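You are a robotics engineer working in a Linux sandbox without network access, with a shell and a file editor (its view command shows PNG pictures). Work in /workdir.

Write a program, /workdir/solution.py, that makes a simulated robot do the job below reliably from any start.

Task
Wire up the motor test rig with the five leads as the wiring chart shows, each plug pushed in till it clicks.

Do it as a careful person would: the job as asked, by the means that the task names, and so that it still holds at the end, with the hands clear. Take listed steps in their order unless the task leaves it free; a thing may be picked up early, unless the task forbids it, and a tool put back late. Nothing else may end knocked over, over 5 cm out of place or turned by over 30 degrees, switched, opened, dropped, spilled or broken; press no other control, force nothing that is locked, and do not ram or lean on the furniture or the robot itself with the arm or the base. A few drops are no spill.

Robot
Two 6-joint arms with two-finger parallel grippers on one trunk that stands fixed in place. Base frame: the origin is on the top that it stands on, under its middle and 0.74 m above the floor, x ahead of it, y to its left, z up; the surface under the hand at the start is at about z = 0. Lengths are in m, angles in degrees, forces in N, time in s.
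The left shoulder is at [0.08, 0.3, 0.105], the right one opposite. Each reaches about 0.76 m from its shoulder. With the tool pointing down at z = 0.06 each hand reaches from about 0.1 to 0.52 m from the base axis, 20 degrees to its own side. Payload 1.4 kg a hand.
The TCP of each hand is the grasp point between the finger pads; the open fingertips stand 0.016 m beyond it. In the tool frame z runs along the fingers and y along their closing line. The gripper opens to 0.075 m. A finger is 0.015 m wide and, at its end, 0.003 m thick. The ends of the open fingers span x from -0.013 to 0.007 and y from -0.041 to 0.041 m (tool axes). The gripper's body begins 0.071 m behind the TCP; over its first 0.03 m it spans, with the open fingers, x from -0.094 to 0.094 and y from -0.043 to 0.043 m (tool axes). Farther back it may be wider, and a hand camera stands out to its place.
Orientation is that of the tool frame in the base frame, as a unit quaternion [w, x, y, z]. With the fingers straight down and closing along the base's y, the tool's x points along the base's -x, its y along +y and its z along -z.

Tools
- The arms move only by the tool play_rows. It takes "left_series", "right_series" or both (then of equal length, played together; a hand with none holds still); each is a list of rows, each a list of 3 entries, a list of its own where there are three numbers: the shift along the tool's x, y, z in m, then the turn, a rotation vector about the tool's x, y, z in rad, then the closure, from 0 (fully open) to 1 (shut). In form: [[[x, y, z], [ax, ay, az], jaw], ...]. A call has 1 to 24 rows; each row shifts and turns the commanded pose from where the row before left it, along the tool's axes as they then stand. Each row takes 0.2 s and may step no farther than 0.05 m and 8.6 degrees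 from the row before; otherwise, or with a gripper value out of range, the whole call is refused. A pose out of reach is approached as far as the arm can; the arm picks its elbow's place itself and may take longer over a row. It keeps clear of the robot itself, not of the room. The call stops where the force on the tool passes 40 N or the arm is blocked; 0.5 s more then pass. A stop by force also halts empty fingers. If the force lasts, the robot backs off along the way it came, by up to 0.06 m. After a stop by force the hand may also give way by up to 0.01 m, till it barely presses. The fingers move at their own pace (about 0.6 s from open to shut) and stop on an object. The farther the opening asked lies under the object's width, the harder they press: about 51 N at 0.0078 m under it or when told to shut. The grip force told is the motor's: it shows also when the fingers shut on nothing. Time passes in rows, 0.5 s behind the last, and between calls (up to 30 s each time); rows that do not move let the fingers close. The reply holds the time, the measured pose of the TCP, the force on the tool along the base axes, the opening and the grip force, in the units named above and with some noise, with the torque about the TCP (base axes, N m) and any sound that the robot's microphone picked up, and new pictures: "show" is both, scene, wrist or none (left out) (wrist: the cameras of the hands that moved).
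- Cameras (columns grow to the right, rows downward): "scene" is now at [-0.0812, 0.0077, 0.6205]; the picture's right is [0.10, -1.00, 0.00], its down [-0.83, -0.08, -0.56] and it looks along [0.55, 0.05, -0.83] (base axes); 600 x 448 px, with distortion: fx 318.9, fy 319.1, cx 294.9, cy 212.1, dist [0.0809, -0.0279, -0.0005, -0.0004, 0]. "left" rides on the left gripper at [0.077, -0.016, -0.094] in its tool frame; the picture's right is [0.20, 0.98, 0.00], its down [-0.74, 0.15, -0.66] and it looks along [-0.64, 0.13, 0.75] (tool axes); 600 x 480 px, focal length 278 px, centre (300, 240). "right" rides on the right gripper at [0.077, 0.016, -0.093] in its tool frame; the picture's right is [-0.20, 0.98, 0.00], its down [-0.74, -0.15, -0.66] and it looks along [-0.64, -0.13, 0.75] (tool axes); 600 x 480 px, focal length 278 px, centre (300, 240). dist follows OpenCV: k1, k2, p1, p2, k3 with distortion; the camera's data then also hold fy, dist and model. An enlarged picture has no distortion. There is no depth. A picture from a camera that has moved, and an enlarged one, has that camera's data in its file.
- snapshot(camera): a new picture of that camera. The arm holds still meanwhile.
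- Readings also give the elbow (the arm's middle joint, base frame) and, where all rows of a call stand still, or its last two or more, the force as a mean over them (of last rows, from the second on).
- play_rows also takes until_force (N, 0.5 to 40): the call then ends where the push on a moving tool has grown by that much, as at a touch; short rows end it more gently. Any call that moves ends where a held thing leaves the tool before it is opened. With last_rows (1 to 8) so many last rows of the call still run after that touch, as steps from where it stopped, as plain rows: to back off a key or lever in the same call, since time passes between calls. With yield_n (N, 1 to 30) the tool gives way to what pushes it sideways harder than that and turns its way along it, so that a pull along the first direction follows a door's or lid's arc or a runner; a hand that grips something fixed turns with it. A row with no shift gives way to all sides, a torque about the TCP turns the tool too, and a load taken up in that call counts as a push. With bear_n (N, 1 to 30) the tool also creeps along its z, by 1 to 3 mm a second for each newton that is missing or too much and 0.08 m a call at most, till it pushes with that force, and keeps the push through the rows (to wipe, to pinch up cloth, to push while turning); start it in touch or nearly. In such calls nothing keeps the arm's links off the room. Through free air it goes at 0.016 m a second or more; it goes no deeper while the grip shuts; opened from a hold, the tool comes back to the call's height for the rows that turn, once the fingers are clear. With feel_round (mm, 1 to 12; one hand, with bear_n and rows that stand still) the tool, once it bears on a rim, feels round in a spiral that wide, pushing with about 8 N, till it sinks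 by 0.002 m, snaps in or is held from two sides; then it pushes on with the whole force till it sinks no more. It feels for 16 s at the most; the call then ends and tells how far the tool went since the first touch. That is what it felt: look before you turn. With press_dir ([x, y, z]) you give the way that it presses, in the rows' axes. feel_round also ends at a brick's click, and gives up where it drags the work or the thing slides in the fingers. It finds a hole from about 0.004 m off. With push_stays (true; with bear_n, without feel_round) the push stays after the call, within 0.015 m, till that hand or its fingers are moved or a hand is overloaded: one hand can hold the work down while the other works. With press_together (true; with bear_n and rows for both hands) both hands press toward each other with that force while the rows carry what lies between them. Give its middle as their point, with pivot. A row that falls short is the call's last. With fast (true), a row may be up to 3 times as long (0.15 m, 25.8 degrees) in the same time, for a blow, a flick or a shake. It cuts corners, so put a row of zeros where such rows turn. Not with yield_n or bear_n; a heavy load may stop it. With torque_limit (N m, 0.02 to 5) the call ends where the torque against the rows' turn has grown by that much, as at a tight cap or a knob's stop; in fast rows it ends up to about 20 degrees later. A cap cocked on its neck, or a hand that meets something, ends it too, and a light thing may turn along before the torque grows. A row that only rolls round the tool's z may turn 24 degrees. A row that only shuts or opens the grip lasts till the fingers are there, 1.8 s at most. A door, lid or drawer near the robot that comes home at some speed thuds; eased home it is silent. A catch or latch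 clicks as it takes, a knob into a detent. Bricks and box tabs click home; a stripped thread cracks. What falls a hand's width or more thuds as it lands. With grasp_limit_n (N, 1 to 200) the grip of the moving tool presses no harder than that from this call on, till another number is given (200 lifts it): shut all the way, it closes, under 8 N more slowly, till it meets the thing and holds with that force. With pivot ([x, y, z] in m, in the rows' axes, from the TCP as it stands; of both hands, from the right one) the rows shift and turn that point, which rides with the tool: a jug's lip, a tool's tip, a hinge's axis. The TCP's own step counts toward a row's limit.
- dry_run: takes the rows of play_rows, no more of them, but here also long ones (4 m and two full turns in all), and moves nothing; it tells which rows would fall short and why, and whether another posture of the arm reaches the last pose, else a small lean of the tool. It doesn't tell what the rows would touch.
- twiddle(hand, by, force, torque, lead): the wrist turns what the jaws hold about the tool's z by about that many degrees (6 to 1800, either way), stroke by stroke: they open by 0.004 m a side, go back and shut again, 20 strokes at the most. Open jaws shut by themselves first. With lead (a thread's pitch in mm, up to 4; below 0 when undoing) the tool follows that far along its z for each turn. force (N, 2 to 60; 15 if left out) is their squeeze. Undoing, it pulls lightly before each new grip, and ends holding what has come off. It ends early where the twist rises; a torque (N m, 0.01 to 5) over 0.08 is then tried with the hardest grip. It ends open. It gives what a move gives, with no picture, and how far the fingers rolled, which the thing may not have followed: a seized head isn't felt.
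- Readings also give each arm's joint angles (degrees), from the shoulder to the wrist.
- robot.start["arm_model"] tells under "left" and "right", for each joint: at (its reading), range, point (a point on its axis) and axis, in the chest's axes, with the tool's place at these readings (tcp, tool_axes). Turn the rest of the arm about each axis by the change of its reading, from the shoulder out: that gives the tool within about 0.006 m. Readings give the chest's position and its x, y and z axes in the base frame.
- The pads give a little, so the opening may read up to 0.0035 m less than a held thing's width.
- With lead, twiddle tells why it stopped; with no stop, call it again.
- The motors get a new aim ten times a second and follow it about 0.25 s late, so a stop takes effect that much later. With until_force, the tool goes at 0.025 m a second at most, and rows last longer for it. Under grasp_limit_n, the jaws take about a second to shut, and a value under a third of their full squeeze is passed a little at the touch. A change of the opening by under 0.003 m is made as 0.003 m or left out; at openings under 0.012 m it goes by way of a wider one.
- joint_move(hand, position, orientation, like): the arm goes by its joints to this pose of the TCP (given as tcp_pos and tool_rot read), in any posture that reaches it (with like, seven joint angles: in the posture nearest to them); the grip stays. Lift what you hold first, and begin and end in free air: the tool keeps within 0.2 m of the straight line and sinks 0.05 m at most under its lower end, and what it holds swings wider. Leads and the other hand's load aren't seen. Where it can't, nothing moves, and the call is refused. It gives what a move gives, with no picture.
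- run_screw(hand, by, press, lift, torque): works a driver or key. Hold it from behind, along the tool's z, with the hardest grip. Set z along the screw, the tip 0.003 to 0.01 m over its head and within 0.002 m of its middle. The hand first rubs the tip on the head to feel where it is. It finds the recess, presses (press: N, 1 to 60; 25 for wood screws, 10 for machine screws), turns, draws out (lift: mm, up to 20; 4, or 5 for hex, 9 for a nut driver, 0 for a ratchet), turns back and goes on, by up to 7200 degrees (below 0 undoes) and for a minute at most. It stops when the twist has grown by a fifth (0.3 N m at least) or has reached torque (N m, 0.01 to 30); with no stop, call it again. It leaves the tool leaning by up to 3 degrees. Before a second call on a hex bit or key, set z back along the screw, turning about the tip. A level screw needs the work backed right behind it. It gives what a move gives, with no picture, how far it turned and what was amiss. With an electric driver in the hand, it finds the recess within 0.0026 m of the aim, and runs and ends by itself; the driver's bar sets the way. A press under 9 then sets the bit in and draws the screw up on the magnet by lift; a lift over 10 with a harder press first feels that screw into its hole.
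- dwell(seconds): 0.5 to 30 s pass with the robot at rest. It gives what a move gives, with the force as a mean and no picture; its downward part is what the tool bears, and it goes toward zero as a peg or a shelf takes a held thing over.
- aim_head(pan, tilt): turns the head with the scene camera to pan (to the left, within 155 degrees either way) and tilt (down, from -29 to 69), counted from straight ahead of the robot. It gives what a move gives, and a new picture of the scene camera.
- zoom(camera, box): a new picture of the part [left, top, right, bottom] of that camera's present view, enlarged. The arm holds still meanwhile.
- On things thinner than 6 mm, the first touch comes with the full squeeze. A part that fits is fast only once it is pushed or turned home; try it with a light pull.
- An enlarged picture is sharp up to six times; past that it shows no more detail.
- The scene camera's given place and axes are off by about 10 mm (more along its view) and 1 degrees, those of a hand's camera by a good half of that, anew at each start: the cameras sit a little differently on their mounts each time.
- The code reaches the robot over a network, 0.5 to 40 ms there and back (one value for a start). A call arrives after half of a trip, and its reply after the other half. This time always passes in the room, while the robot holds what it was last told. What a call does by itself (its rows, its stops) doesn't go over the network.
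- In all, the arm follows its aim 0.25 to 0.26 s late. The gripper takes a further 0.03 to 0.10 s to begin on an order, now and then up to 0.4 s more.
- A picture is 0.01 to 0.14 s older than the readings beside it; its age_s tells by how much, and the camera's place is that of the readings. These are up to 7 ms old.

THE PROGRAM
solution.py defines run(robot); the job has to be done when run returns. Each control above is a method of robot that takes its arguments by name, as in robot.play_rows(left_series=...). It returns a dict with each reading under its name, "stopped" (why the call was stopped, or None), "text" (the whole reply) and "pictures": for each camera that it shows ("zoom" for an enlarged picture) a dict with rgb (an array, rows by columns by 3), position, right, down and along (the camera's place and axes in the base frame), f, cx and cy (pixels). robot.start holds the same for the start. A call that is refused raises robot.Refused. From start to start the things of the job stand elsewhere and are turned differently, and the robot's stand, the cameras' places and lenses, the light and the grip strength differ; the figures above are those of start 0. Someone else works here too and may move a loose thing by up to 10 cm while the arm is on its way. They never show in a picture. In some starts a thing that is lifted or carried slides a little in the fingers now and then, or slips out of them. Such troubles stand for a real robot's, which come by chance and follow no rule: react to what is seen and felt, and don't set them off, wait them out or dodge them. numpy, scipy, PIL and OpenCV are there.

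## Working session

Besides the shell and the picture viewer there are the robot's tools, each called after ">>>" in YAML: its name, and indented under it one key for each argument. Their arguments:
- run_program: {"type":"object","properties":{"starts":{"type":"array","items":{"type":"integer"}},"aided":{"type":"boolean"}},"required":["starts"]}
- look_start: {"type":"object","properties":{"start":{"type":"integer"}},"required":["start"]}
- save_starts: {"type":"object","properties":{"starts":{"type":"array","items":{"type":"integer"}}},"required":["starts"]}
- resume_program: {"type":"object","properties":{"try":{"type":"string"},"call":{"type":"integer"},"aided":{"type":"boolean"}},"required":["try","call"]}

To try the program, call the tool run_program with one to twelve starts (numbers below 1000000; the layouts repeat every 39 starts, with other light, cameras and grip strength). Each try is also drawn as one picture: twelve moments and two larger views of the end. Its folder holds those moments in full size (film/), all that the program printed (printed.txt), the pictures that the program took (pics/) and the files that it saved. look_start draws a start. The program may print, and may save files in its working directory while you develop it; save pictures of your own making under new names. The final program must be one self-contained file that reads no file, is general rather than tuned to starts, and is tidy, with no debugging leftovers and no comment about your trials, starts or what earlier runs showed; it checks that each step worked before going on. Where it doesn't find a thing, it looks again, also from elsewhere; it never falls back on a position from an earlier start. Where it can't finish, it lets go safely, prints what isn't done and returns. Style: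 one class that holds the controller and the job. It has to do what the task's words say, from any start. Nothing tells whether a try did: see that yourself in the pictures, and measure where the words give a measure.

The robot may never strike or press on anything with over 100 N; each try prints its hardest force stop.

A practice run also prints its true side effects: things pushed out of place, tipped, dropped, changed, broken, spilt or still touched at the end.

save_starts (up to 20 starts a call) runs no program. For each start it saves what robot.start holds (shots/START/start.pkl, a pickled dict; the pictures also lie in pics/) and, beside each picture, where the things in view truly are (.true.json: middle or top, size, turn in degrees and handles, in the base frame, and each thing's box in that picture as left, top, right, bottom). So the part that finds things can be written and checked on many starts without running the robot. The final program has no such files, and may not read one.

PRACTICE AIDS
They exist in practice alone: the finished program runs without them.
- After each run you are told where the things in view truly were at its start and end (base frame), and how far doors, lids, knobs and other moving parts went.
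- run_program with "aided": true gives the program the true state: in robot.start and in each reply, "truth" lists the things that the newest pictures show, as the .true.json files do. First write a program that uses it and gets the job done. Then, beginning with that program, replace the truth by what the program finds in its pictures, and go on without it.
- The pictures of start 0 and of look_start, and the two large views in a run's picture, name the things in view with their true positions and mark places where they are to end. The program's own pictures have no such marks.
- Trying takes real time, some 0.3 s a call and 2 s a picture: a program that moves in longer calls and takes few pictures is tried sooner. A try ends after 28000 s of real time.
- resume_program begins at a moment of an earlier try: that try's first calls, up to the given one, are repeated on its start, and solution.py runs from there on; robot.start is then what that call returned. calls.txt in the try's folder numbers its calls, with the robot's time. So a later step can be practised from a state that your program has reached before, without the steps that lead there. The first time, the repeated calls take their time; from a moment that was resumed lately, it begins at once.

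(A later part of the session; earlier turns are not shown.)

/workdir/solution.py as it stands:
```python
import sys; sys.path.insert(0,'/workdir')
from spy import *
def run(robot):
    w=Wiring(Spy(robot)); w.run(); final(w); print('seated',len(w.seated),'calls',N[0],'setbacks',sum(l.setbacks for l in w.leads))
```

```bash
cd /workdir; wc -l part1.py part2.py spy.py solution.py; cat part2.py
```

```text
  896 part1.py
  639 part2.py
  138 spy.py
    4 solution.py
 1677 total


class Wiring:
    """The controller of both arms, and the job."""

    def __init__(self, robot):
        self.robot, self.heard = robot, ""
        self.arms = [Record(name=name, side=side, chain=make_chain(robot.start, name), jaw=0.0, sag=np.zeros(6), lag=LAG,
                            correction=np.eye(4), white=None, offset=np.zeros(3), skew=np.eye(3), rig=None, held=None,
                            astray=False)
                     for name, side in (("left", 1), ("right", -1))]
        self.take_readings(robot.start)
        for arm in self.arms:
            arm.aim = arm.tool
            arm.mount = inverse(arm.tool) @ make_view(robot.start["pictures"][arm.name], None).camera
        self.scene, self.rig, self.floor, self.labels, self.clutter, self.seated = None, None, None, [], [], set()
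        self.leads = [Record(colour=colour, plugs=[], trace=None, moves=0, shifts=0, setbacks=0, tries=[]) for colour in ORDER]
        self.order = self.leads

    # Readings and moves

    def call(self, control, **arguments):
        try:
            reply = getattr(self.robot, control)(**arguments)
        except self.robot.Refused as refusal:
            raise Setback(f"{control} was refused: {refusal}") from refusal
        self.heard += "".join(line for line in reply["text"].splitlines() if line.startswith("heard:"))
        return reply

    def take_readings(self, reply):
        for arm in self.arms:
            w, x, y, z = reply[arm.name + "_tool_rot"]
            arm.tool = pose(Rotation.from_quat([x, y, z, w]).as_matrix(), reply[arm.name + "_tcp_pos"])
            arm.joints, _ = joints_for(arm.chain, arm.tool, np.array(reply[arm.name + "_joint angles"])[JOINTS] * DEG)
            arm.force = np.array(reply[arm.name + "_wrist_force"])
            arm.opening = reply[arm.name + "_grip_width"]

    def play(self, arm, aims, step=0.04):
        """Leads the arm's aim through these poses in straight lines, as far as the joints allow."""
        joints, path, rows = arm.joints, [], []
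        for tool in waypoints(arm.aim, aims, step, 7.5 * DEG):
            joints = joints_within(arm.chain, tool, joints)
            path.append(forward(arm.chain, joints)[0])
        for tool in waypoints(arm.aim, path, 0.048, 8.4 * DEG):
            change, arm.aim = inverse(arm.aim) @ tool, tool
            rows.append([change[:3, 3].tolist(), turn_of(change[:3, :3]).tolist(), arm.jaw])
        for first in range(0, len(rows), 24):
            reply = self.call("play_rows", **{arm.name + "_series": rows[first:first + 24]})
            self.take_readings(reply)
            if reply["stopped"] or "out of reach" in reply["text"]:
                arm.aim, arm.astray = arm.tool, True
                raise Setback(f"the {arm.name} arm was stopped: {reply['stopped'] or 'out of reach'}")

    def go(self, arm, *path, step=0.04):
        """Moves along a path and eases into its end, aiming beyond it by as much as each joint lags."""
        joints = arm.joints
        for tool in path:
            before, joints = joints, joints_within(arm.chain, tool, joints)
        way, old = joints - before, arm.joints
        sense = np.tanh(way / (0.15 * DEG))
        aim = joints + arm.sag + sense * arm.lag
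        length = np.linalg.norm(twist(forward(arm.chain, before)[0], path[-1]) * (1, 1, 1, 0.2, 0.2, 0.2))
        shares = [left / length for left in np.array([24, 12, 5, 1.5]) * MM if left < length] + [0]
        self.play(arm, [*path[:-1], *(forward(arm.chain, aim - share * way)[0] for share in shares)], step)
        if np.linalg.norm(arm.force) < 4 and apply(arm.tool, HEEL)[2] > 0.02 and not arm.astray:
            moved = (abs(way) > 0.4 * DEG) & (abs(arm.joints - old) > 0.2 * DEG)
            short = np.clip(joints - arm.joints, -DEG, DEG) * moved
            arm.sag = arm.sag + 0.45 * short
            arm.lag = np.clip(arm.lag + 0.2 * sense * short, 0.4 * LAG, 1.8 * LAG)

    def set_opening(self, arm, opening):
        arm.jaw = float(max(1 - opening / FULL_OPENING, 0))
        self.play(arm, [arm.aim] * 3)

    def reset_aim(self, arm, tool):
        """Goes to a pose in free air by the joints, after which the arm's aim is known again."""
        x, y, z, w = Rotation.from_matrix(tool[:3, :3]).as_quat().tolist()
        self.take_readings(self.call("joint_move", hand=arm.name, position=tool[:3, 3].tolist(), orientation=[w, x, y, z]))
        arm.aim, arm.astray = tool, False

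    def park(self, arm):
        home = hand_pose((0.27, arm.side * 0.47, 0.2), arm.side * 30 * DEG, 25 * DEG)
        if np.linalg.norm(arm.tool[:3, 3] - home[:3, 3]) > 0.03:
            self.go(arm, shift(max(0.15 - arm.tool[2, 3], 0) * UP) @ arm.tool, home)
        if arm.astray:
            self.reset_aim(arm, home)

    # Looking

    def zoom(self, camera, uv, power, size):
        half = np.array(size) / power / 2
        uv = np.clip(uv, half, size - half)
        return self.call("zoom", camera=camera, box=np.concatenate([uv - half, uv + half]).tolist())["pictures"]["zoom"]

    def look(self, arm, point, power):
        """A view from the hand's camera, enlarged about a point of the base frame."""
        lens = self.robot.start["pictures"][arm.name]
        cam = apply(inverse(arm.tool @ arm.mount), point)
        uv = cam[:2] / max(cam[2], 0.01) * lens["f"] + (lens["cx"], lens["cy"])
        picture = self.zoom(arm.name, uv, power, lens["rgb"].shape[1::-1])
        view = make_view(picture, arm.white, arm.correction)
        view.tool, view.opening = view.camera @ inverse(arm.mount), arm.opening
        return view

    def overlook(self, point, power):
        """A view from the head's camera, enlarged about a point of the base frame."""
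        picture = self.zoom("scene", pixels(self.scene, np.eye(4), point), power, self.scene.rgb.shape[1::-1])
        return make_view(picture, self.scene.white)

    def calibrate_camera(self, arm):
        """Finds how the hand's camera sits, from where it shows the open fingers' ends."""
        views = []
        for k in range(6):
            self.go(arm, hand_pose((0.25 - 0.012 * k, arm.side * (0.27 - 0.035 * (k % 3)), 0.13), 0, 5 * DEG))
            views.append(self.look(arm, apply(arm.tool, HEEL - 10 * MM * UP), 2))
            arm.white = views[-1].white = find_white(views[0].rgb[:200])
            tips = find_fingertips(views[-2:]) if k else None
            if tips is None:
                continue
            view = views[-2]
            ends = HEEL + np.array([[-0.3, -1.5, -0.3], [-0.3, 1.5, -0.3]]) * MM + np.outer((-0.5, 0.5), view.opening * LEFT)
            marks = point_marks(view, ends, tips, np.full(2, 4.0), np.zeros(2))
            eye, sigma = arm.mount[:3, 3], np.array([8 * MM] * 3 + [0.5 * DEG] * 3)
            delta = solve_pose([marks], view.tool, eye, sigma, np.zeros(6), 100)
            if (abs(delta) < 3.5 * sigma).all():
                mount = inverse(nudged(np.eye(4), eye, delta)) @ arm.mount
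                arm.correction, arm.mount = inverse(arm.mount) @ mount, mount
                return
        raise Setback(f"the {arm.name} camera does not show the fingers")

    def find_rig(self):
        """Finds the boxes with the head's camera and learns their labels."""
        sigma = np.array([0.06, 0.06, 0.012, 0.02, 0.02, 0.1])
        ahead = [self.overlook((0.39, y, 0.03), 3) for y in (0.17, -0.02, -0.2)]
        guesses = sorted(itertools.product((0.39, 0.33, 0.45), np.arange(-0.15, 0.26, 0.05)),
                         key=lambda g: np.hypot(3 * (g[0] - 0.39), g[1] - 0.06))
        for x, y in guesses:
            fit = fit_rig(ahead, shift((x, y, 0)), [], SOCKETS, np.zeros(3), sigma, 0.045)
            if len(fit.rims) >= 7:
                break
        else:
            raise Setback("the rig is not in sight")
        views = [self.overlook(apply(fit.pose, on_face(y, SOCKET_Z)), 6) for y in (0.112, 0.0, -0.105, -0.2)]
        self.rig = refine_rig(views, fit.pose, [], SOCKETS, np.zeros(3), sigma, np.zeros(6)).pose
        self.labels = learn_labels(views, self.rig)
        self.floor = shift(-self.rig[2, 3] * UP) @ levelled(self.rig)

    def placed(self, arm, target):
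        """A pose of the rig's frame near a hand, in that arm's readings: these are off by an offset and a skew."""
        target = self.floor @ target
        return pose(arm.skew @ target[:3, :3], target[:3, 3] + arm.offset)

    def whereabouts(self, arm, reading):
        return inverse(self.floor) @ pose(arm.skew.T @ reading[:3, :3], reading[:3, 3] - arm.offset)

    def expect_rig(self, arm):
        arm.rig = arm.tool @ inverse(self.whereabouts(arm, arm.tool))

    def locate_rig(self, arm, socket, trust):
        """Finds the rig with a hand's camera, and learns from it by how much that arm's readings are off."""
        self.expect_rig(arm)
        self.track_rig(arm, socket, 1.3, (15, 3), 0.045)
        error = twist(self.placed(arm, inverse(arm.rig) @ arm.tool), arm.tool)
        arm.offset, arm.skew = arm.offset + trust * error[:3], turn(trust * error[3:]) @ arm.skew

    def open_sockets(self, colour=None):
        return [socket for socket in (sockets_of(colour) if colour else SOCKETS) if socket not in self.seated]

    def track_rig(self, arm, socket, power, doubt, reach):
        """Corrects where the rig stands in an arm's readings, which are off by an amount that varies."""
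        view = self.look(arm, apply(arm.rig @ seat_of(socket), (0, 0, -5 * MM)), power)
        sigma = np.repeat(doubt, 3) * np.repeat((MM, DEG), 3)
        fit = fit_rig([view], arm.rig, self.labels, self.open_sockets(), seat_of(socket)[:3, 3], sigma, reach)
        if len(fit.rims) + len(fit.labels) < (2 if reach > 0.02 else 1):
            raise Setback(f"the {arm.name} camera does not show {socket}")
        arm.rig = fit.pose

    def survey(self):
        """Looks which plugs are in their sockets, where the others lie, and where the cords run."""
        centres = [(-0.1, y) for y in (0.17, -0.03, -0.25)]
        views = [self.overlook(apply(self.rig, (*centre, 0)), 2.6) for centre in centres]
        self.seated = {s for s in self.seated if any(shows_plug(v, self.rig @ seat_of(s), SOCKETS[s][1]) for v in views)}
        self.clutter = find_clutter(views, self.rig)
        for lead in self.leads:
            count = len(self.open_sockets(lead.colour))
            lead.trace = trace_lead(views, self.rig, lead.colour, hanging=count < 2)
            lead.plugs = distinct([found for view, centre in zip(views, centres) if count
                                   for found in loose_plugs(view, self.rig, lead.colour, centre, 0.24, 1.7)], count)

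    def inspect(self, socket):
        """Fits the plug in a socket in a close view of the head's camera."""
        seat = self.rig @ seat_of(socket)
        return best_fit(self.overlook(apply(seat, MIDDLE), 6), seat, SOCKETS[socket][1], (3, 0.5, 0.3, 2, 3, 4))

    def search(self, lead):
        """Looks again for a lead's plugs, more closely with the head's camera and then with the hands' cameras."""
        count, found = len(self.open_sockets(lead.colour)), []
        windows = [(apply(plug, MIDDLE), 6) for plug in lead.plugs] + [((-0.1, y, 0), 3.5) for y in (-0.1, 0.08, -0.28, 0.26)]
        for centre, power in windows:
            view = self.overlook(apply(self.rig, centre), power)
            found += loose_plugs(view, self.rig, lead.colour, centre, 0.7 / power, 1.55)
            lead.plugs = distinct(found, count)
            if len(lead.plugs) == count and min(rating for rating, _ in sorted(found, key=lambda f: -f[0])[:count]) > 1.8:
                return
        for centre, _ in windows[-4:]:
            arm, tool = self.arms_for(centre[1])[0], hand_pose((-0.11, centre[1], 0.13), 0, 5 * DEG)
            if len(lead.plugs) < count and self.reaches(arm, [tool]):
                self.go(arm, self.placed(arm, tool))
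                self.expect_rig(arm)
                found += loose_plugs(self.look(arm, apply(arm.rig, centre), 1), arm.rig, lead.colour, centre, 0.16, 1.55)
                lead.plugs = distinct(found, count)
                self.park(arm)

    # Planning

    def room(self, tool, opening):
        """How far the hand stays from the boxes, the seated plugs and the clutter, at a pose in the rig's frame."""
        plugs = [apply(seat_of(s), plug_for(s).body * [[-1.4, -0.5, -0.5], [0, 0.5, 0.5]]) for s in self.seated]
        return clearance(apply(tool, hand_points(opening)), np.array([*BOXES, *MOTOR, *plugs, *self.clutter]))

    def reaches(self, arm, tools):
        """Whether an arm reaches these poses of the rig's frame, clear of itself and with some travel left."""
        path = [arm.aim] + [self.placed(arm, tool) for tool in tools]
        if any(slack(arm.chain, tool) < 2 * DEG for tool in path[1:]):
            return False
        changes = [inverse(a) @ b for a, b in zip(path, path[1:])]
        rows = [[change[:3, 3].tolist(), turn_of(change[:3, :3]).tolist(), arm.jaw] for change in changes]
        return "short" not in self.call("dry_run", **{arm.name + "_series": rows})["text"]

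    def can_go_down(self, arm, tool, colour, doubt=7 * MM):
        """Whether a hand can come down to a pose on the bench, also if it turns out to be a little nearer."""
        nearer = shift(-doubt * AHEAD) @ tool
        return (self.room(tool, PLUGS[colour].body[1] + LEEWAY) > 2 * MM
                and self.reaches(arm, [shift(0.03 * UP) @ tool, shift(0.03 * UP) @ nearer, nearer]))

    def serves(self, arm, socket):
        """Whether an arm has the reach to push a plug into a socket."""
        seat = self.placed(arm, grip_pose(seat_of(socket), SOCKETS[socket][1]))
        return slack(arm.chain, seat) > 2 * DEG and np.linalg.norm((seat[:3, 3] - arm.chain.points[0])[:2]) < 0.545

    def arms_for(self, y):
        return sorted(self.arms, key=lambda arm: -arm.side * apply(self.rig, y * LEFT)[1])

    def other_cords(self, lead):
        return np.vstack([*(other.trace for other in self.leads if other is not lead), *map(stub_of, self.seated)])

    def ends_of(self, lead):
        """Each loose plug of a lead with each socket that it may go into.

        An end also tells its partner's pose, its own side of that, whether the two have to swap sides, and how the
        lead's loose plugs will lie when they are taken if this one goes first.
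        """
        both, sockets, ends = sockets_of(lead.colour), self.open_sockets(lead.colour), []
        poses = lead.plugs + [seat_of(socket) for socket in both if socket not in sockets]
        for (plug, partner), socket in itertools.product(zip(lead.plugs, poses[::-1]), sockets):
            side = np.sign((along(plug, [-0.04]) - along(partner, [-0.04]))[0, 1])
            ends.append(Record(lead=lead, plug=plug, socket=socket, partner=partner, side=side,
                               swapped=socket != both[int(side < 0)], taken=[plug, settled(partner, socket)][:len(sockets)]))
< truncated lines 264-360 >
... to tip over."""
        held, fallback = arm.held, None
        rolls = np.array((-48, 48) if held.standing else (0,))[::1 if held.end.lead.moves % 4 < 2 else -1] * DEG
        places = list(self.places_for(held.end))
        unturned = [pose(turn(heading(held.end.plug) * UP), place[:3, 3]) for place in places]
        for place, roll in itertools.product(places + unturned, rolls):
            tool = shift(abs(roll) * 0.011 * UP) @ place @ pose(turn(roll * AHEAD)) @ grip_pose(np.eye(4), held.colour, held.grip)
            if apply(tool, hand_points(0.03))[:, 2].min() > -6 * MM and self.can_go_down(arm, tool, held.colour):
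                if any(self.serves(other, held.end.socket) and self.can_go_down(
                        other, grip_pose(place, held.colour), held.colour, 25 * MM) for other in self.arms):
                    return tool
                fallback = tool if fallback is None else fallback
        return fallback

    # Fetching a plug

    def sight_plug(self, arm, plug, colour):
        """Finds a lying plug with the hand's camera, near where it is expected."""
        view, sigma = self.look(arm, apply(plug, MIDDLE), 2.5), (6, 6, 6, 8, 6, 12)
        bench = shift(0.02 * arm.rig[:3, 0]) @ arm.rig
        spots = [spot for _, spot in spot_plugs(view, bench, colour, apply(inverse(bench) @ plug, MIDDLE), 0.06)
                 if np.linalg.norm(twist(spot, plug)[:2]) < 0.03 and spot[:3, 0] @ plug[:3, 0] > 0.7]
        fits = [fit_spot(view, spot, colour, sigma, (4, 3, 2, 1.5, 1, 0.7)) for spot in spots]
        best = max(fits + [best_fit(view, plug, colour, sigma, 0.012)],
                   key=lambda fit: fit.agree - abs((inverse(plug) @ fit.pose)[1, 3]) / 0.08)
        if best.agree < 0.45:
            raise Setback(f"the {colour} plug is not where it was")
        return upright(best.pose, colour)

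    def follow_plug(self, arm, plug, colour):
        view, sigma = self.look(arm, apply(plug, MIDDLE), 4), (4, 4, 4, 3, 3, 4)
        fit = best_fit(view, plug, colour, sigma, 0.01)
        if PLUGS[colour] is not ROUND and fit.agree < 0.7:
            other = best_fit(view, toppled(plug, colour), colour, (4, 4, 4, 10, 3, 4), 0.01)
            fit = other if other.agree > fit.agree + 0.15 else fit
        if fit.agree < 0.4:
            raise Setback(f"the {colour} plug is not where it was")
        return upright(fit.pose, colour)

    def fetch(self, arm, end, grip):
        """Takes a plug, whose pose in the rig's frame is known roughly, and lifts it off the bench."""
        colour = end.lead.colour
        end.lead.tries.append(Record(plug=end.plug, socket=end.socket, arm=arm, grip=grip))
        arm.jaw = float(1 - (PLUGS[colour].body[1] + LEEWAY) / FULL_OPENING)
        self.go(arm, *(self.placed(arm, shift(z * UP) @ grip_pose(end.plug, colour, grip)) for z in (0.13, 0.06)))
        self.expect_rig(arm)
        plug = self.sight_plug(arm, arm.rig @ end.plug, colour)
        self.go(arm, shift(0.014 * UP) @ grip_pose(plug, colour, grip))
        plug = self.follow_plug(arm, plug, colour)
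        for z in (0, -1.5 * MM):
            self.go(arm, shift(z * UP) @ grip_pose(plug, colour, grip), step=0.01)
            plug = self.follow_plug(arm, plug, colour)
            if arm.tool[2, 3] - grip_pose(plug, colour, grip)[2, 3] < 2 * MM:
                break
        self.set_opening(arm, 0)
        if abs(arm.opening + 1.5 * MM - (5 * MM if grip.on_cord else section(plug, colour)[0])) > 2.2 * MM:
            raise Setback(f"the fingers did not close on the {colour} plug")
        arm.held = Record(end=end, colour=colour, grip=grip, pose=inverse(arm.tool) @ plug, deeper=np.zeros(3),
                          standing=on_edge(plug) and not grip.on_cord)
        error = twist(self.placed(arm, end.plug), plug)[:3]
        arm.offset = arm.offset + 0.5 * error * (np.linalg.norm(error) < 0.012)
        back = np.clip(apply(self.whereabouts(arm, plug), nose_of(colour))[0] + 0.055, 0, 0.04) * -arm.rig[:3, 0]
        self.go(arm, shift(0.6 * back + 0.015 * UP) @ arm.tool, shift(back + 0.055 * UP) @ arm.tool, step=0.025)

    def check_hold(self, arm):
        """Measures how the plug sits between the fingers."""
        held = arm.held
        view = self.look(arm, apply(arm.tool @ held.pose, MIDDLE), 4.5)
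        axis = unit(held.pose[:3, 0] * (1, 0, 1))
        start = pose(np.array([axis, LEFT, np.cross(axis, LEFT)]).T, (held.pose[:3, 3] - held.deeper) * (1, 0, 1))
        fit = best_fit(view, view.tool @ start, held.colour, (3, 0.5, 3, 0.7, 4, 0.7))
        if fit.agree < 0.5:
            raise Setback(f"the {held.colour} plug is not seen between the fingers")
        held.pose = shift(held.deeper) @ inverse(view.tool) @ fit.pose

    def deepen(self, arm, by):
        """Takes the held plug to be farther along the camera's line of sight, on which pictures tell little."""
        ray = unit(apply(arm.held.pose, nose_of(arm.held.colour)) - arm.mount[:3, 3])
        arm.held.deeper = arm.held.deeper + by * ray
        arm.held.pose = shift(by * ray) @ arm.held.pose

    def way_out(self, arm):
        """A pose of the rig's frame that takes the held plug up and clear of the boxes' sides."""
        now = self.whereabouts(arm, arm.tool)
        return shift((min(-0.06 - now[0, 3], 0), 0, max(0.08 - now[2, 3], 0))) @ now

    def lay_down(self, arm):
        """Lays the held plug down in a good place on the bench."""
        arm.held.end.lead.moves += 1
        tool = self.drop_off(arm)
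        if tool is not None:
            path = [self.way_out(arm), shift(0.06 * UP) @ tool, shift(3 * MM * UP) @ tool]
            self.go(arm, *(self.placed(arm, tool) for tool in path), step=0.03)
        self.let_go(arm)

    def let_go(self, arm):
        arm.held = None
        self.set_opening(arm, arm.opening + LEEWAY)
        self.go(arm, shift(0.035 * UP - 0.008 * AHEAD) @ arm.tool)

    # Plugging in

    def tool_for(self, arm, socket, tip):
        """The tool's pose that holds the plug straight, with its tip at this offset from the socket's mouth."""
        return arm.rig @ seat_of(socket) @ shift(tip - nose_of(arm.held.colour)) @ inverse(arm.held.pose)

    def tip_of(self, arm, socket):
        return apply(inverse(arm.rig @ seat_of(socket)) @ arm.tool @ arm.held.pose, nose_of(arm.held.colour))

    def tip_jacobian(self, arm):
        """How the joints move the held plug's tip, in the rig's axes, and how they turn it."""
        tool, jacobian = forward(arm.chain, arm.joints)
        lever = tool[:3, :3] @ apply(arm.held.pose, nose_of(arm.held.colour))
        return np.vstack([arm.rig[:3, :3].T @ (jacobian[:3] + np.cross(jacobian[3:].T, lever).T), jacobian[3:]])

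    def bear(self, arm, steps):
        """Plays steps: a tool pose, a forward force at the tip, and the way (1 or -1) that the tip is to go.

        The joints are springs, so each is aimed beyond its place by what it needs to give that force.
        """
        jacobian = self.tip_jacobian(arm)
        onward, joints, aims = np.linalg.solve(jacobian, np.eye(6)[0]), arm.joints, []
        for tool, force, way in steps:
            before, (joints, _) = joints, joints_for(arm.chain, tool, joints)
            friction = np.tanh((joints - before + way * onward * MM) / (0.1 * DEG)) * arm.lag
            aims.append(forward(arm.chain, joints + arm.sag + friction + force * jacobian[0] / STIFFNESS)[0])
        self.play(arm, aims)

    def touch(self, arm, socket, spot):
        """Sets the nose lightly on the box's face at a spot, and returns where it came to rest."""
        self.go(arm, self.tool_for(arm, socket, spot - 17 * MM * AHEAD))
        self.track_rig(arm, socket, 2, (4, 0.7), 0.012)
        self.check_hold(arm)
        if self.room(inverse(arm.rig) @ self.tool_for(arm, socket, nose_of(arm.held.colour)), arm.opening) < MM:
            raise Setback(f"the {arm.held.colour} plug sits too far back in the fingers")
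        self.go(arm, self.tool_for(arm, socket, spot - 7 * MM * AHEAD))
        self.track_rig(arm, socket, 2, (2, 0.7), 0.008)
        self.bear(arm, [(self.tool_for(arm, socket, spot + x * MM * AHEAD), force, 1)
                        for x, force in ((-3, 0), (-1, 0), (0, 0), (0.5, 1), (0.5, 2), (0.5, 2))])
        self.track_rig(arm, socket, 2, (2, 0.7), 0.008)
        self.deepen(arm, np.clip(-self.tip_of(arm, socket)[0], -4 * MM, 4 * MM))
        return self.tip_of(arm, socket)

    def enter(self, arm, socket, spot):
        """Brings the nose into the socket's mouth, aiming anew by what it missed."""
        trim = np.zeros(3)
        for _ in range(5):
            miss = (self.touch(arm, socket, spot + trim) - spot) * (0, 1, 1)
            if np.linalg.norm(miss) < 1.7 * MM:
                return True
            trim -= 0.4 * np.clip(miss, -3 * MM, 3 * MM)
            self.back_out(arm)
        return False

    def push(self, arm, socket):
        """Pushes straight on in ever harder strokes, till the plug clicks. Gives up if the nose is not in the hole."""
        anchor, axis = self.tool_for(arm, socket, np.zeros(3)), arm.rig[:3, 0]
        start = apply(anchor @ arm.held.pose, nose_of(arm.held.colour))
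        self.heard = ""
        for forces in STROKES:
            depth = (apply(arm.tool @ arm.held.pose, nose_of(arm.held.colour)) - start) @ axis
            try:
                self.bear(arm, [(shift(axis * (depth + MM)) @ anchor, force, 1) for force in forces])
                if not self.clicked():
                    self.track_rig(arm, socket, 2, (3, 0.7), 0.008)
            except Setback as setback:
                if self.clicked() or "blocked" in str(setback):
                    break
                raise
            tip = self.tip_of(arm, socket)
            if self.clicked() or tip[0] < (min(max(forces), 17) - 14) * 0.15 * MM or np.hypot(*tip[1:]) > 3 * MM:
                break
        return self.clicked()

    def clicked(self):
        return "snap" in self.heard or "click" in self.heard

    def back_out(self, arm):
        tool, axis = arm.tool, arm.rig[:3, 0]
        self.bear(arm, [(shift(-k * MM * axis) @ tool, 0, -1) for k in (0, 0, 2, 5, 9, 14, 20, 26)])

    def carry(self, arm, end):
        """Brings the held plug before its socket. It goes high over its partner, so that the cord turns over freely."""
        seat, start = seat_of(end.socket), self.way_out(arm)
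        ys = start[1, 3], end.partner[1, 3], (end.partner[1, 3] + seat[1, 3]) / 2
        arch = [shift((-0.07, y, 0.14)) for y in ys] if crossing(seat, end.partner, end.side) > ABREAST else []
        plugs = arch + [seat @ shift(tip - nose_of(end.lead.colour)) for tip in np.array([(-50, 0, 35), (-42, 0, 15)]) * MM]
        self.go(arm, *(self.placed(arm, tool) for tool in [start] + [plug @ inverse(arm.held.pose) for plug in plugs]))

    def plug_in(self, arm, end):
        socket = end.socket
        self.check_hold(arm)
        self.carry(arm, end)
        self.locate_rig(arm, socket, 0.4)
        for spot in np.array([(0, 0, 0.5), (0, 0, 1.5), (0, 0, -0.7), (0, 0, 0.5)]) * MM:
            if self.enter(arm, socket, spot):
                if self.push(arm, socket):
                    self.seated.add(socket)
                    arm.held = None
                    self.play(arm, [forward(arm.chain, arm.joints + arm.sag)[0]] * 2)
                    return self.let_go(arm)
                self.back_out(arm)
        raise Setback(f"the {arm.held.colour} plug does not go into {socket}")

    # The job

    def prepare(self, pan):
        """Gets to know both arms' cameras and where the rig stands."""
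        for arm in self.arms:
            self.reset_aim(arm, hand_pose((0.3, arm.side * 0.29, 0.15), 0, 5 * DEG))
            self.calibrate_camera(arm)
            self.park(arm)
        picture = self.call("aim_head", pan=pan, tilt=57)["pictures"]["scene"]
        self.scene = make_view(picture, find_white(picture["rgb"][220:340, 160:440]))
        self.find_rig()
        for arm, socket in zip(self.arms, ("tester A", "tester SENSOR")):
            self.go(arm, self.placed(arm, seat_of(socket) @ hand_pose((-0.08, 0, 0.07), 0, 20 * DEG)))
            self.locate_rig(arm, socket, 1.0)
            self.park(arm)

    def advance(self, lead):
        """Does a lead's next step: one plug goes into its socket, or to a better place on the bench."""
        count = len(self.open_sockets(lead.colour))
        if lead.tries or len(lead.plugs) < count:
            self.search(lead)
        if len(lead.plugs) < count:
            raise Setback(f"a {lead.colour} plug is not in sight")
        end, arm, grip = self.choose_move(self.ends_of(lead), waiting=False)
        self.fetch(arm, end, grip)
        if grip is REAR_GRIP and self.serves(arm, end.socket) and not arm.held.standing:
            self.plug_in(arm, end)
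            lead.tries, lead.moves = [], 0
        else:
            self.lay_down(arm)

    def make_way(self, ends):
        """Moves one of these plugs to where it can wait for its turn."""
        lead = ends[0].lead
        lead.shifts += 1
        end, arm, grip = self.choose_move([end for end in ends if end.lead is lead], waiting=True)
        self.fetch(arm, end, grip)
        self.lay_down(arm)
        lead.tries, lead.moves = [], 0

    def clear_away(self, arm):
        """Lays down what the hand still holds, and takes the hand out of the way."""
        if arm.held and arm.opening > 2 * MM:
            plug = self.whereabouts(arm, arm.tool @ arm.held.pose)
            if plug[0, 3] > -0.025 and abs(plug[2, 3] - SOCKET_Z) < 0.012:
                self.attempt(self.back_out, arm)
            self.attempt(self.lay_down, arm)
        if arm.held or arm.opening < PLUGS["red"].body[1] or arm.tool[2, 3] < 0.04:
            self.attempt(self.let_go, arm)
        if not self.attempt(self.park, arm):
            self.attempt(self.park, arm)

    def attempt(self, action, *arguments):
        try:
            action(*arguments)
        except Setback as setback:
            print(setback)
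            return False
        return True

    def step(self):
        """Surveys the bench and does one step. Tells whether anything was left to try."""
        self.survey()
        leads = [lead for lead in self.leads if self.open_sockets(lead.colour) and lead.setbacks < 8]
        if leads:
            ends = self.endangered(self.plan(leads))
            if ends:
                self.attempt(self.make_way, ends)
            else:
                self.order[0].setbacks += not self.attempt(self.advance, self.order[0])
            for arm in self.arms:
                self.clear_away(arm)
        return bool(leads)

    def run(self):
        if any(self.attempt(self.prepare, pan) for pan in (0, 8, -8)):
            for _ in range(40):
                if not self.step():
                    break
        if self.open_sockets():
            print("not plugged in:", ", ".join(self.open_sockets()))
```

```bash
cd /workdir; sed -n 262,362p part2.py
```

```text
        """What it costs to put a lead's first plug in: it may drag, cross or bury its partner, or make that cross later."""
        colour, seat = end.lead.colour, seat_of(end.socket)
        if len(end.taken) == 1:
            return 0.0
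        other, = set(sockets_of(colour)) - {end.socket}
        stranded = not any(self.serves(arm, other) and slack(arm.chain, self.placed(
            arm, grip_pose(pose(pos=end.partner[:3, 3]), colour))) > 0 for arm in self.arms)
        return (min(strain(seat, end.partner) / 0.02, 4) + 6 * ramp(crossing(seat, end.partner, end.side), 0.02, 0.06)
                + 1.2 * crowding(end.taken[1], colour, np.vstack([stub_of(end.socket, 0.11), self.wired_cords()]))
                + end.swapped * (0.7 if plug_for(end.socket) is ROUND else 2.0) + 0.5 * stranded)

    def wired_cords(self):
        return np.vstack([np.zeros((0, 3)), *(lead.trace for lead in self.leads if not self.open_sockets(lead.colour))])

    def plan(self, leads):
        """Orders the leads, and picks an end to begin each with, so that the cords get least in the way of the plugs."""
        def cost(end, order):
            place = order.index(end.lead.colour)
            return end.upset + sum(map(end.covered.get, order[:place])) + sum(map(end.blocked.get, order[place + 1:]))

        def total(order):
            first = by_colour[order[0]]
            count = len(self.open_sockets(first.colour))
            return (sum(min((cost(end, order) for end in ends[colour]), default=0) for colour in order)
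                    + 0.1 * sum(ORDER.index(a) > ORDER.index(b) for a, b in itertools.combinations(order, 2))
                    + 0.3 * first.setbacks + 5 * (len(first.plugs) < count) - 2.5 * (count == 1 or first.moves > 0))

        by_colour, ends = {lead.colour: lead for lead in leads}, {lead.colour: self.ends_of(lead) for lead in leads}
        for end in itertools.chain(*ends.values()):
            end.upset = self.upset(end)
            end.covered = {other.colour: AWKWARD[end.lead.colour] * sum(exposure(plug, end, other) for plug in end.taken)
                           for other in leads}
            end.blocked = {other.colour: sum(weight * crowding(plug, end.lead.colour, other.trace)
                                             for weight, plug in zip((2, 0.7), end.taken)) for other in leads}
        best = min(itertools.permutations(by_colour), key=total)
        self.order = [by_colour[colour] for colour in best]
        return [min(ends[colour], key=lambda end: cost(end, best)) for colour in best[1:] if ends[colour]]

    def endangered(self, beginnings):
        """The ends that have to be moved away before the next lead is wired, and for which there is a safer place."""
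        found = []
        for first in beginnings:
            for end in self.ends_of(first.lead):
                is_first = end.plug is first.plug
                if is_first == (end.socket == first.socket) and first.lead.shifts < 3:
                    now, later, moved = (exposure(plug, end, self.order[0])
                                         for plug in (end.plug, first.taken[not is_first], next(self.places_for(end))))
                    found += [end] * int(min(now, later) > 0.5 > moved)
        return found

    def choose_move(self, ends, waiting):
        """The best end, arm and grip. Only a plug that is held by its rear can go in; any other is just moved."""
        options = []
        for end in ends:
            lead, cords = end.lead, self.other_cords(end.lead)
            cost = 0 if waiting else self.upset(end) + abs(end.plug[1, 3] - SOCKETS[end.socket][0]) + 1.5 * on_edge(end.partner)
            tries = [t for t in lead.tries if np.linalg.norm(twist(t.plug, end.plug)[:2]) < 0.012]
            for arm, grip in itertools.product(self.arms, GRIPS):
                direct = grip is REAR_GRIP and (waiting or self.serves(arm, end.socket) and not on_edge(end.plug))
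                goal = end.plug[1, 3] if waiting else SOCKETS[end.socket][0]
                across = -arm.side * apply(self.floor, (end.plug[1, 3] + goal) / 2 * LEFT)[1]
                options.append((cost + across + 2 * crowding(end.plug, lead.colour, cords, grip)
                                + (0 if direct else 1.1 + 0.4 * lead.moves + 0.6 * grip.on_cord + 0.01 * GRIPS.index(grip))
                                + sum(0.55 * (t.grip.heel == grip.heel) + 0.25 * (t.arm is arm) for t in tries)
                                + sum(0.15 for t in lead.tries if t.arm is arm and t.socket == end.socket), end, arm, grip))
        for _, end, arm, grip in sorted(options, key=lambda option: option[0]):
            if self.can_go_down(arm, grip_pose(end.plug, end.lead.colour, grip), end.lead.colour):
                return end, arm, grip
        raise Setback(f"no arm can take a {ends[0].lead.colour} plug")

    def places_for(self, end):
        """Places on the bench for a plug, best first. It comes to lie pointing away from the bend of its cord."""
        colour, bend = end.lead.colour, along(end.partner, [-BEND])[0]
        x, y = (grid.ravel() for grid in np.meshgrid(np.arange(-0.176, -0.03, 0.008), np.arange(-0.36, 0.27, 0.008)))
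        yaw = np.arctan2(y - bend[1], x - bend[0])
        places = np.tile(np.eye(4), (len(x), 1, 1))
        places[:, :3, :3] = turn(np.outer(yaw, UP))
        places[:, :3, 3] = np.stack([x, y, 0 * x + PLUGS[colour].body[2] / 2], 1)
        partner = apply(end.partner, np.outer(np.arange(-0.06, 0.01, 0.004), AHEAD))
        gap = finger_gap(places, colour, np.vstack([self.other_cords(end.lead)[::2], partner]))
        earlier = list(itertools.takewhile(lambda lead: lead is not end.lead, self.order))
        cost = (2 * ramp(gap, 7 * MM, 0) + 1.5 * ramp(gap, 20 * MM, 6 * MM) + sum(2.5 * exposure(places, end, o) for o in earlier)
                + strain(places, end.partner) / 0.05 + crossing(places, end.partner, end.side) / 0.02
                + ((np.hypot(x - bend[0], y - bend[1]) - 0.18) / 0.06) ** 2
                + (yaw / (55 * DEG)) ** 2 + ((x + 0.065) / 0.09) ** 2 + abs(y - SOCKETS[end.socket][0]) / 0.3
                + bool(earlier) * ((y - end.plug[1, 3]) / 0.04) ** 2
                + sum(0.5 * ramp(np.hypot(x - t.plug[0, 3], y - t.plug[1, 3]), 0.03, 0.01) for t in end.lead.tries))
        for _ in range(20):
            k = cost.argmin()
            yield places[k]
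            cost[np.hypot(x - x[k], y - y[k]) < 0.018] = np.inf

    def drop_off(self, arm):
        """The tool's pose for leaving the held plug where it can be taken again. One on its edge is to tip over."""
        held, fallback = arm.held, None
        rolls = np.array((-48, 48) if held.standing else (0,))[::1 if held.end.lead.moves % 4 < 2 else -1] * DEG
        places = list(self.places_for(held.end))
        unturned = [pose(turn(heading(held.end.plug) * UP), place[:3, 3]) for place in places]
        for place, roll in itertools.product(places + unturned, rolls):
            tool = shift(abs(roll) * 0.011 * UP) @ place @ pose(turn(roll * AHEAD)) @ grip_pose(np.eye(4), held.colour, held.grip)
            if apply(tool, hand_points(0.03))[:, 2].min() > -6 * MM and self.can_go_down(arm, tool, held.colour):
```

```bash
cd /workdir; cat spy.py; cat solution.py; cat cl.sh; cat full.py; nproc; free -g
```

```text
"""dev only: logs what job.py does"""
import sys,glob,pickle,functools,time,os
import numpy as np, cv2
from PIL import Image
import job
from job import *
np.set_printoptions(precision=1,suppress=True,linewidth=220)
_f=open('dev.txt','w'); T0=time.time(); N=[0]; PIC=[0]
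def log(*a): print(f'{N[0]:4d}',*a,file=_f,flush=True)
def eul(T): return Rotation.from_matrix(T[:3,:3]).as_euler('xyz',degrees=True)
def show(T): return f'{T[:3,3]*1e3}{eul(T)}'
class Spy:
    def __init__(s,robot): s._r=robot; s.start=robot.start; s.Refused=robot.Refused; s.last=robot.start
    def __getattr__(s,name):
        def call(**k):
            o=getattr(s._r,name)(**k); N[0]+=1
            if 'left_tcp_pos' in o: s.last=o
            known=('every row','left hand would','right hand would','time:','left_','right_','chest','head','left joints','right joints','taken','stops so far','row ','the last pose','another posture','no posture')
            extra=[l for l in o['text'].split('\n') if not l.startswith(known) and 'times; it has' not in l and l]
            if extra: log('   #',extra)
            return o
        return call
def wrap(owner,name,after):
    fn=getattr(owner,name)
    @functools.wraps(fn)
    def w(*a,**k):
        r=fn(*a,**k); after(r,*a,**k); return r
    setattr(owner,name,w)
def keep(tag,im):
    os.makedirs('dbg',exist_ok=True); Image.fromarray(im).save(f'dbg/{N[0]:04d}_{tag}.jpg',quality=88)
def bright(view): return ((np.clip(view.rgb,0,255)/255)**0.7*255).astype(np.uint8).copy()
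def dots(im,m,T):
    for p,w,q in zip(pixels(m.view,T,m.points),m.weight,m.found):
        p,q=(tuple(int(c) for c in np.clip(a,-1e3,2e3)*16) for a in (p,q))
        cv2.circle(im,p,14,(0,255,0) if w>0 else (255,0,255),-1,cv2.LINE_AA,4)
        if w>0: cv2.line(im,p,q,(0,255,255),1,cv2.LINE_AA,4)
def after_plug(r,view,start,colour,*a):
    if hasattr(view,'tool'):
        log('    plug',colour,'%.2f'%r.agree,show(r.pose),'in grip',show(grip_pose(np.eye(4),colour)@inverse(view.tool)@r.pose))
        im=bright(view)
        if r.marks: dots(im,r.marks,r.pose)
        keep('plug',im)
def after_rig(r,views,*a):
    if hasattr(views[0],'tool'):
        log('    rig',show(r.pose),'rims',''.join(sorted(s[0]+s.split()[1][0] for s in r.rims)),'labels',''.join(sorted(s[0]+s.split()[1][0] for s in r.labels)))
        im=bright(views[0])
        for m in r.edges+r.words: dots(im,m,r.pose)
        keep('rig',im)
wrap(job,'best_fit',after_plug); wrap(job,'fit_rig',after_rig)
wrap(Wiring,'calibrate_camera',lambda r,s,arm:log('mount',arm.name,arm.mount[:3,3]*1e3,turn_of(arm.correction[:3,:3])/DEG))
wrap(Wiring,'find_rig',lambda r,s:log('scene rig',show(s.rig)))
wrap(Wiring,'go',lambda r,s,arm,*p,**k:log('  go',arm.name,p[-1][:3,3]*1e3,'miss',twist(p[-1],arm.tool)*([1e3]*3+[57.3]*3),'F',arm.force,'w %.1f'%(arm.opening*1e3)))
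def save(w,tag=''):
    d={k:v for k,v in w.__dict__.items() if k!='robot'}
    pickle.dump((N[0],d,w.robot.start),open(f'state_{N[0]}.pkl','wb')); log('state',tag,'real %.0f'%(time.time()-T0))
def restore(robot,path):
    w=Wiring.__new__(Wiring); N[0],d,start=pickle.load(open('/workdir/runs/'+path,'rb')); w.__dict__.update(d)
    w.robot=Spy(robot); w.robot.start=start
    for a in w.arms:
        if a.held and not hasattr(a.held,'deeper'): a.held.deeper=np.zeros(3)
    return w
def keep_view(r,s,arm,*a):
    os.makedirs('views',exist_ok=True)
    pickle.dump(dict(rgb=r.rgb.astype(np.uint8),f=r.f,centre=r.centre,camera=r.camera,tool=r.tool,opening=r.opening,held=arm.held,rig=arm.rig,arm=arm.name,white=r.white),open(f'views/{N[0]:04d}.pkl','wb'))
wrap(Wiring,'look',keep_view)
def load_view(path):
    d=pickle.load(open(path,'rb')); v=make_view(dict(rgb=d['rgb'],f=d['f'],cx=d['centre'][0]+.5,cy=d['centre'][1]+.5,position=d['camera'][:3,3],right=d['camera'][:3,0],down=d['camera'][:3,1],along=d['camera'][:3,2]),find_white(pickle.load(open([f for f in sorted(glob.glob(os.path.dirname(path)+'/*.pkl'))][0 if d['arm']=='left' else 2],'rb'))['rgb'][:200]) if d.get('white') is None else d['white'])
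    v.tool,v.opening,v.held,v.rig,v.arm=d['tool'],d['opening'],d['held'],d['rig'],d['arm']
    if v.tool is None: del v.tool
    return v

def before(owner,name,fn0):
    fn=getattr(owner,name)
    @functools.wraps(fn)
    def w(*a,**k):
        fn0(*a,**k); return fn(*a,**k)
    setattr(owner,name,w)
def tiplog(tag):
    def f(r,s,arm,socket,*a):
        if arm.held:
            T=inverse(arm.rig@seat_of(socket))@arm.tool@arm.held.pose
            log('   '+tag,socket,np.round(s.tip_of(arm,socket)*1e3,2).tolist(),eul(T),'F',arm.force)
    return f
wrap(Wiring,'track_rig',tiplog('tip'))
wrap(Wiring,'push',lambda r,s,arm,socket:log('PUSH',socket,r,'F',arm.force))
def short(p): return '(%.0f,%.0f,%.0f°%s)'%(p[0,3]*1e3,p[1,3]*1e3,heading(p)/DEG,' EDGE' if on_edge(p) else '')
BGR=dict(yellow=(255,230,0),orange=(255,130,0),white=(255,255,255),blue=(60,120,255),red=(255,0,0))
def after_survey(r,s):
    log('SURVEY seated',len(s.seated),' '.join(l.colour[0]+''.join(short(p)+'%.1f'%crowding(p,l.colour,s.other_cords(l)) for p in l.plugs) for l in s.leads if l.plugs))
    x,y=np.meshgrid(np.arange(0.07,-0.3,-MM),np.arange(0.38,-0.42,-MM),indexing='ij'); im=np.zeros((*x.shape,3),np.float32)
    for v in (VIEWS[-3],VIEWS[-1],VIEWS[-2]):
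        uv=pixels(v,s.rig,np.stack([x,y,0*x+0.004],-1)); ok=in_picture(v,uv); im[ok]=sample(v.rgb,uv)[ok]
    im=((np.clip(im,0,255)/255)**0.75*255).astype(np.uint8); tr=im//4
    P=lambda p:(int((0.38-p[1])*1e3),int((0.07-p[0])*1e3))
    for l in s.leads:
        for p in l.trace:
            u,v=P(p)
            if 0<=v<tr.shape[0] and 0<=u<tr.shape[1]: tr[v,u]=BGR[l.colour]
        for p in l.plugs: a,b=along(p,[-0.026,0.012]); cv2.arrowedLine(tr,P(a),P(b),(0,255,0),1,cv2.LINE_AA,tipLength=.3)
    for lo,hi in s.clutter: cv2.rectangle(tr,P(lo),P(hi),(255,0,255),1)
    cv2.putText(im,str(N[0]),(5,20),0,.7,(255,255,255),2); keep('top',im); keep('trace',tr)
wrap(Wiring,'survey',after_survey)
wrap(Wiring,'search',lambda r,s,l:log('SEARCH',l.colour,[short(p) for p in l.plugs]))
wrap(Wiring,'sight_plug',lambda r,s,arm,plug,*a:log('   sight off',twist(plug,r)*([1e3]*3+[57.3]*3)))
before(Wiring,'fetch',lambda s,arm,end,grip:log('FETCH',arm.name,end.lead.colour,short(end.plug),'grip %.0f %d %.0f'%(grip.heel*1e3,grip.way,grip.tilt/DEG),'to',end.socket))
wrap(Wiring,'drop_off',lambda r,s,arm:log('LAY',arm.name,r is not None and short(r@inverse(grip_pose(np.eye(4),arm.held.colour,arm.held.grip)))))
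before(Wiring,'plug_in',lambda s,arm,end:(log('PLUG IN',arm.name,end.socket,'flip' if crossing(seat_of(end.socket),end.partner,end.side)>ABREAST else ''),save(s)))
wrap(Wiring,'locate_rig',lambda r,s,arm,*a:log('   offset',arm.name,arm.offset*1e3,turn_of(arm.skew)/DEG))
before(Wiring,'step',lambda s:save(s))
job.print=lambda *a:log('PRINT',*a)
VIEWS=[]
def keep_scene(r,s,*a):
    VIEWS.append(r); os.makedirs('views',exist_ok=True)
    pickle.dump(dict(rgb=r.rgb.astype(np.uint8),f=r.f,centre=r.centre,camera=r.camera,tool=None,opening=0,held=None,rig=s.rig,arm='scene',white=r.white),open(f'views/{N[0]:04d}.pkl','wb'))
wrap(Wiring,'overlook',keep_scene)
def truth(w,*names):
    o=w.robot.snapshot(camera='scene'); o2=w.robot.snapshot(camera='left')
    seen=[]
    for r in (o,o2):
        T=r['truth']; T=T if isinstance(T,list) else sum(T.values(),[])
        for t in T:
            s=str({k:t[k] for k in t if k in('name','centre','size','yaw','tilt','foot_top_z','top','middle')})
            if any(n in t['name'] for n in names) and s not in seen: seen.append(s); log('   TRUTH',s)

wrap(Wiring,'touch',lambda r,s,arm,socket,start:log('  TOUCH',np.round(start*1e3,1).tolist(),np.round(r*1e3,2).tolist(),'deeper %.1f'%(1e3*np.linalg.norm(arm.held.deeper)*np.sign(arm.held.deeper[2]))))
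def where(w,arm,colour):
    r=w.robot.snapshot(camera=arm.name); T=r['truth']; T=T if isinstance(T,list) else sum(T.values(),[])
    c=[t for t in T if t['name']==colour+' plug']; p=apply(arm.tool@arm.held.pose,(-0.008,0,0))
    if not c: return None
    t=min(c,key=lambda t:np.linalg.norm(p-t['centre'])); return t['centre'],t['yaw'],t['tilt'],t['foot_top_z']

before(Wiring,'make_way',lambda s,ends:log('MAKEWAY for',s.order[0].colour))
wrap(Wiring,'plan',lambda r,s,leads:log('  plan',''.join(l.colour[0] for l in s.order)))
def final(w):
    out=[]
    for s in sorted(w.seated):
        f=w.inspect(s); T=inverse(w.rig@seat_of(s))@f.pose; out.append('%s %.2f %.1f'%(s[0]+s.split()[1][0],f.agree,T[0,3]*1e3))
    log('INSPECT',*out)
import sys; sys.path.insert(0,'/workdir')
from spy import *
def run(robot):
    w=Wiring(Spy(robot)); w.run(); final(w); print('seated',len(w.seated),'calls',N[0],'setbacks',sum(l.setbacks for l in w.leads))
#!/bin/bash
# compact log of each run dir
for d in "$@"; do echo "== $d"; grep -E "FETCH|PRINT|LAY|MAKEWAY|heard: [^s]|PLUG IN.*flip|Traceback" $d/dev.txt | sed -E 's/ grip -24 1 30//; s/FETCH //; s/left /L /; s/right /R /; s/tester /t/; s/motor /m/; s/supply /s/; s/ to / /; s/^ *[0-9]+ PLUG IN.*flip/flip/; s/^ *[0-9]+ MAKEWAY for .*/WAY/; s/^ *[0-9]+ LAY . />/; s/PRINT (the )?/!/; s/SENSOR/S/; s/OUTPUT/O/; s/POWER/P/; s/(white|blue|orange|red|yellow) \(/\1(/; s/hite\(|lue\(|range\(|ed\(|ellow\(/(/; s/°//' | cut -c1-${W:-64} | head -${H:-40} | tr '\n' '|' | tr -s ' '; echo; done
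import sys; sys.path.insert(0,'/workdir')
from spy import *
def run(robot):
    w=Wiring(Spy(robot)); w.run(); final(w); print('seated',len(w.seated),'calls',N[0],'setbacks',sum(l.setbacks for l in w.leads))
2
               total        used        free      shared  buff/cache   available
Mem:               3           0           2           0           0           3
Swap:              0           0           0
```

```bash
cd /workdir; sed -n 1,140p part1.py
```

```text
"""Wires the motor test rig: finds each plug, takes it by its rear and pushes it straight into its socket."""
import itertools
from types import SimpleNamespace as Record

import cv2
import numpy as np
from scipy.optimize import least_squares
from scipy.spatial import cKDTree
from scipy.spatial.transform import Rotation

MM = 0.001
DEG = np.pi / 180
AHEAD, LEFT, UP = np.eye(3)

# Rig frame: origin on the bench under the tester's socket B, x into the boxes, y to the left, z up.
# Each socket has its y, and the colour of the lead that the wiring chart gives it.
SOCKETS = {
    "supply OUTPUT": (164.2 * MM, "yellow"),
    "tester POWER": (61 * MM, "yellow"),
    "tester A": (28 * MM, "blue"),
    "tester B": (0 * MM, "red"),
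    "tester C": (-28 * MM, "orange"),
    "tester SENSOR": (-61 * MM, "white"),
    "motor SENSOR": (-152.9 * MM, "white"),
    "motor A": (-186.8 * MM, "blue"),
    "motor B": (-214.7 * MM, "red"),
    "motor C": (-242.7 * MM, "orange"),
}
# The order to wire in if nothing speaks against it, and how awkward it is to get each lead from under the others.
ORDER = ("white", "blue", "orange", "red", "yellow")
AWKWARD = {"white": 0.7, "blue": 2.0, "orange": 0.8, "red": 1.2, "yellow": 1.0}
SOCKET_Z, LABEL_Z = 35.8 * MM, 51.1 * MM
BOXES = np.array([[(0, 135, 0), (62, 194, 63)], [(0, -82, 0), (62, 82, 63)], [(0, -260, 0), (62, -130, 59)]]) * MM
MOTOR = np.array([[(10, -171, 59), (52, -162, 105)], [(13, -245, 59), (50, -143, 101)]]) * MM
FOOT, RIM_WIDTH, TEXEL, TRAY_HEIGHT = 0.6 * MM, 0.7 * MM, 0.25 * MM, 30 * MM

# Plug frame: origin at the shoulder that meets the socket's face, x towards the nose, y across the wide side.
# Body and nose are (length, width, height); rim is the half size of the bright line round the plug's socket.
ROUND = Record(body=np.array([25.8, 12, 12]) * MM, nose=np.array([10, 5.4, 5.4]) * MM, rim=(3.55 * MM, 3.55 * MM))
POWER = Record(body=np.array([24, 18, 11]) * MM, nose=np.array([8, 13.5, 6]) * MM, rim=(7.8 * MM, 3.9 * MM))
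SENSOR = Record(body=np.array([24, 15, 10]) * MM, nose=np.array([8, 9.8, 3.8]) * MM, rim=(5.95 * MM, 2.65 * MM))
MIDDLE = -13 * MM * AHEAD
PLUGS = {"yellow": POWER, "white": SENSOR, "blue": ROUND, "red": ROUND, "orange": ROUND}
# Each colour's hue and its spread in degrees, and the saturation that it has at least.
HUES = {"yellow": (45, 8, 0.53), "orange": (16, 8, 0.46), "red": (-3, 8, 0.4), "blue": (-138, 15, 0.42),
        "brass": (40, 9, 0.56)}
WOOD = np.array([0.16, 0, -0.27])
# On wood, the blurred edge of a red thing looks orange, and that of a blue one white.
FRINGES = {"orange": "red", "white": "blue"}
# A cord's length, how far behind its plugs it bends round, and how high it lies.
CORD, BEND, CORD_Z = 325 * MM, 215 * MM, 3 * MM
# How far apart a lead's ends may be before one drags the other, and how near before they cross.
SPAN, ABREAST = 195 * MM, 35 * MM

# A finger is a fin whose front edge slopes forward, so a plug is held by its rear, with the hand leaning back.
# A grip tells where along the plug the fingers' heel goes, whether the hand faces its nose (1) or its cord, and the lean.
HEEL = np.array([7, 0, 16]) * MM
GRIPS = [Record(heel=heel * MM, way=way, tilt=tilt * DEG, on_cord=heel < -30)
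         for heel, way in ((-24, 1), (-2, -1), (-13, 1), (-13, -1), (-50, 1), (-38, -1), (-68, 1), (-56, -1))
         for tilt in (30, 15, 0)]
REAR_GRIP = GRIPS[0]
FULL_OPENING, LEEWAY = 75 * MM, 13 * MM
# A finger's outline in the tool's frame, as x, thickness and z.
FINGER = np.array([(7, 22, -71), (7, 7.5, -8), (7, 3, 16), (-4.5, 3, 16), (-21, 6, -1), (-39, 11, -19), (-52, 15, -31),
                   (-62, 18, -38), (-73, 22, -43)]) * MM

# The six joints among the seven readings, their stiffness (N m / rad) and the lag that their friction causes.
JOINTS = [0, 1, 3, 4, 5, 6]
STIFFNESS = np.array([80.0, 80, 80, 15, 15, 15])
LAG = np.array([0.35, 1.15, 0.9, 0.8, 0.7, 0.65]) * DEG
# How far the joints are kept from their limits, and the elbow from being straight.
RESERVE = np.array([3, 3, 12, 3, 3, 3]) * DEG
# The force (N) in each row of a push's strokes. A stroke eases off at its end, or the arm would count as blocked.
STROKES = [(6, 8, 11, 11), (13, 15, 17, 17, 17, 16)] + [(18, 20, *[peak] * 4, 19, 16) for peak in (22, 25, 28)]


class Setback(Exception):
    """A step did not work out; the job goes on from a fresh look."""


# Geometry

def pose(rot=np.eye(3), pos=(0, 0, 0)):
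    out = np.eye(4)
    out[:3, :3], out[:3, 3] = rot, pos
    return out


def shift(pos):
    return pose(pos=pos)


def inverse(t):
    return pose(t[:3, :3].T, -t[:3, :3].T @ t[:3, 3])


def apply(t, points):
    return np.asarray(points, float) @ t[:3, :3].T + t[:3, 3]


def turn(vector):
    return Rotation.from_rotvec(vector).as_matrix()


def turn_of(rot):
    return Rotation.from_matrix(rot).as_rotvec()


def unit(v):
    return v / np.maximum(np.linalg.norm(v, axis=-1, keepdims=True), 1e-12)


def ramp(x, low, high):
    return np.clip((x - low) / (high - low), 0, 1)


def nudged(start, pivot, delta):
    """A pose shifted and turned about a pivot, all given in its own axes."""
    rot = turn(delta[3:])
    return start @ pose(rot, pivot + delta[:3] - rot @ pivot)


def twist(start, end):
    return np.concatenate([end[:3, 3] - start[:3, 3], turn_of(end[:3, :3] @ start[:3, :3].T)])


def waypoints(start, ends, step, angle):
    """Poses along straight lines through some poses, no farther apart than a step and an angle."""
    for end in ends:
        change = twist(start, end)
        count = int(max(np.linalg.norm(change[:3]) / step, np.linalg.norm(change[3:]) / angle)) + 1
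        for share in np.arange(1, count + 1) / count:
            yield pose(turn(share * change[3:]) @ start[:3, :3], start[:3, 3] + share * change[:3])
        start = end


def heading(t):
    return np.arctan2(t[1, 0], t[0, 0])
```

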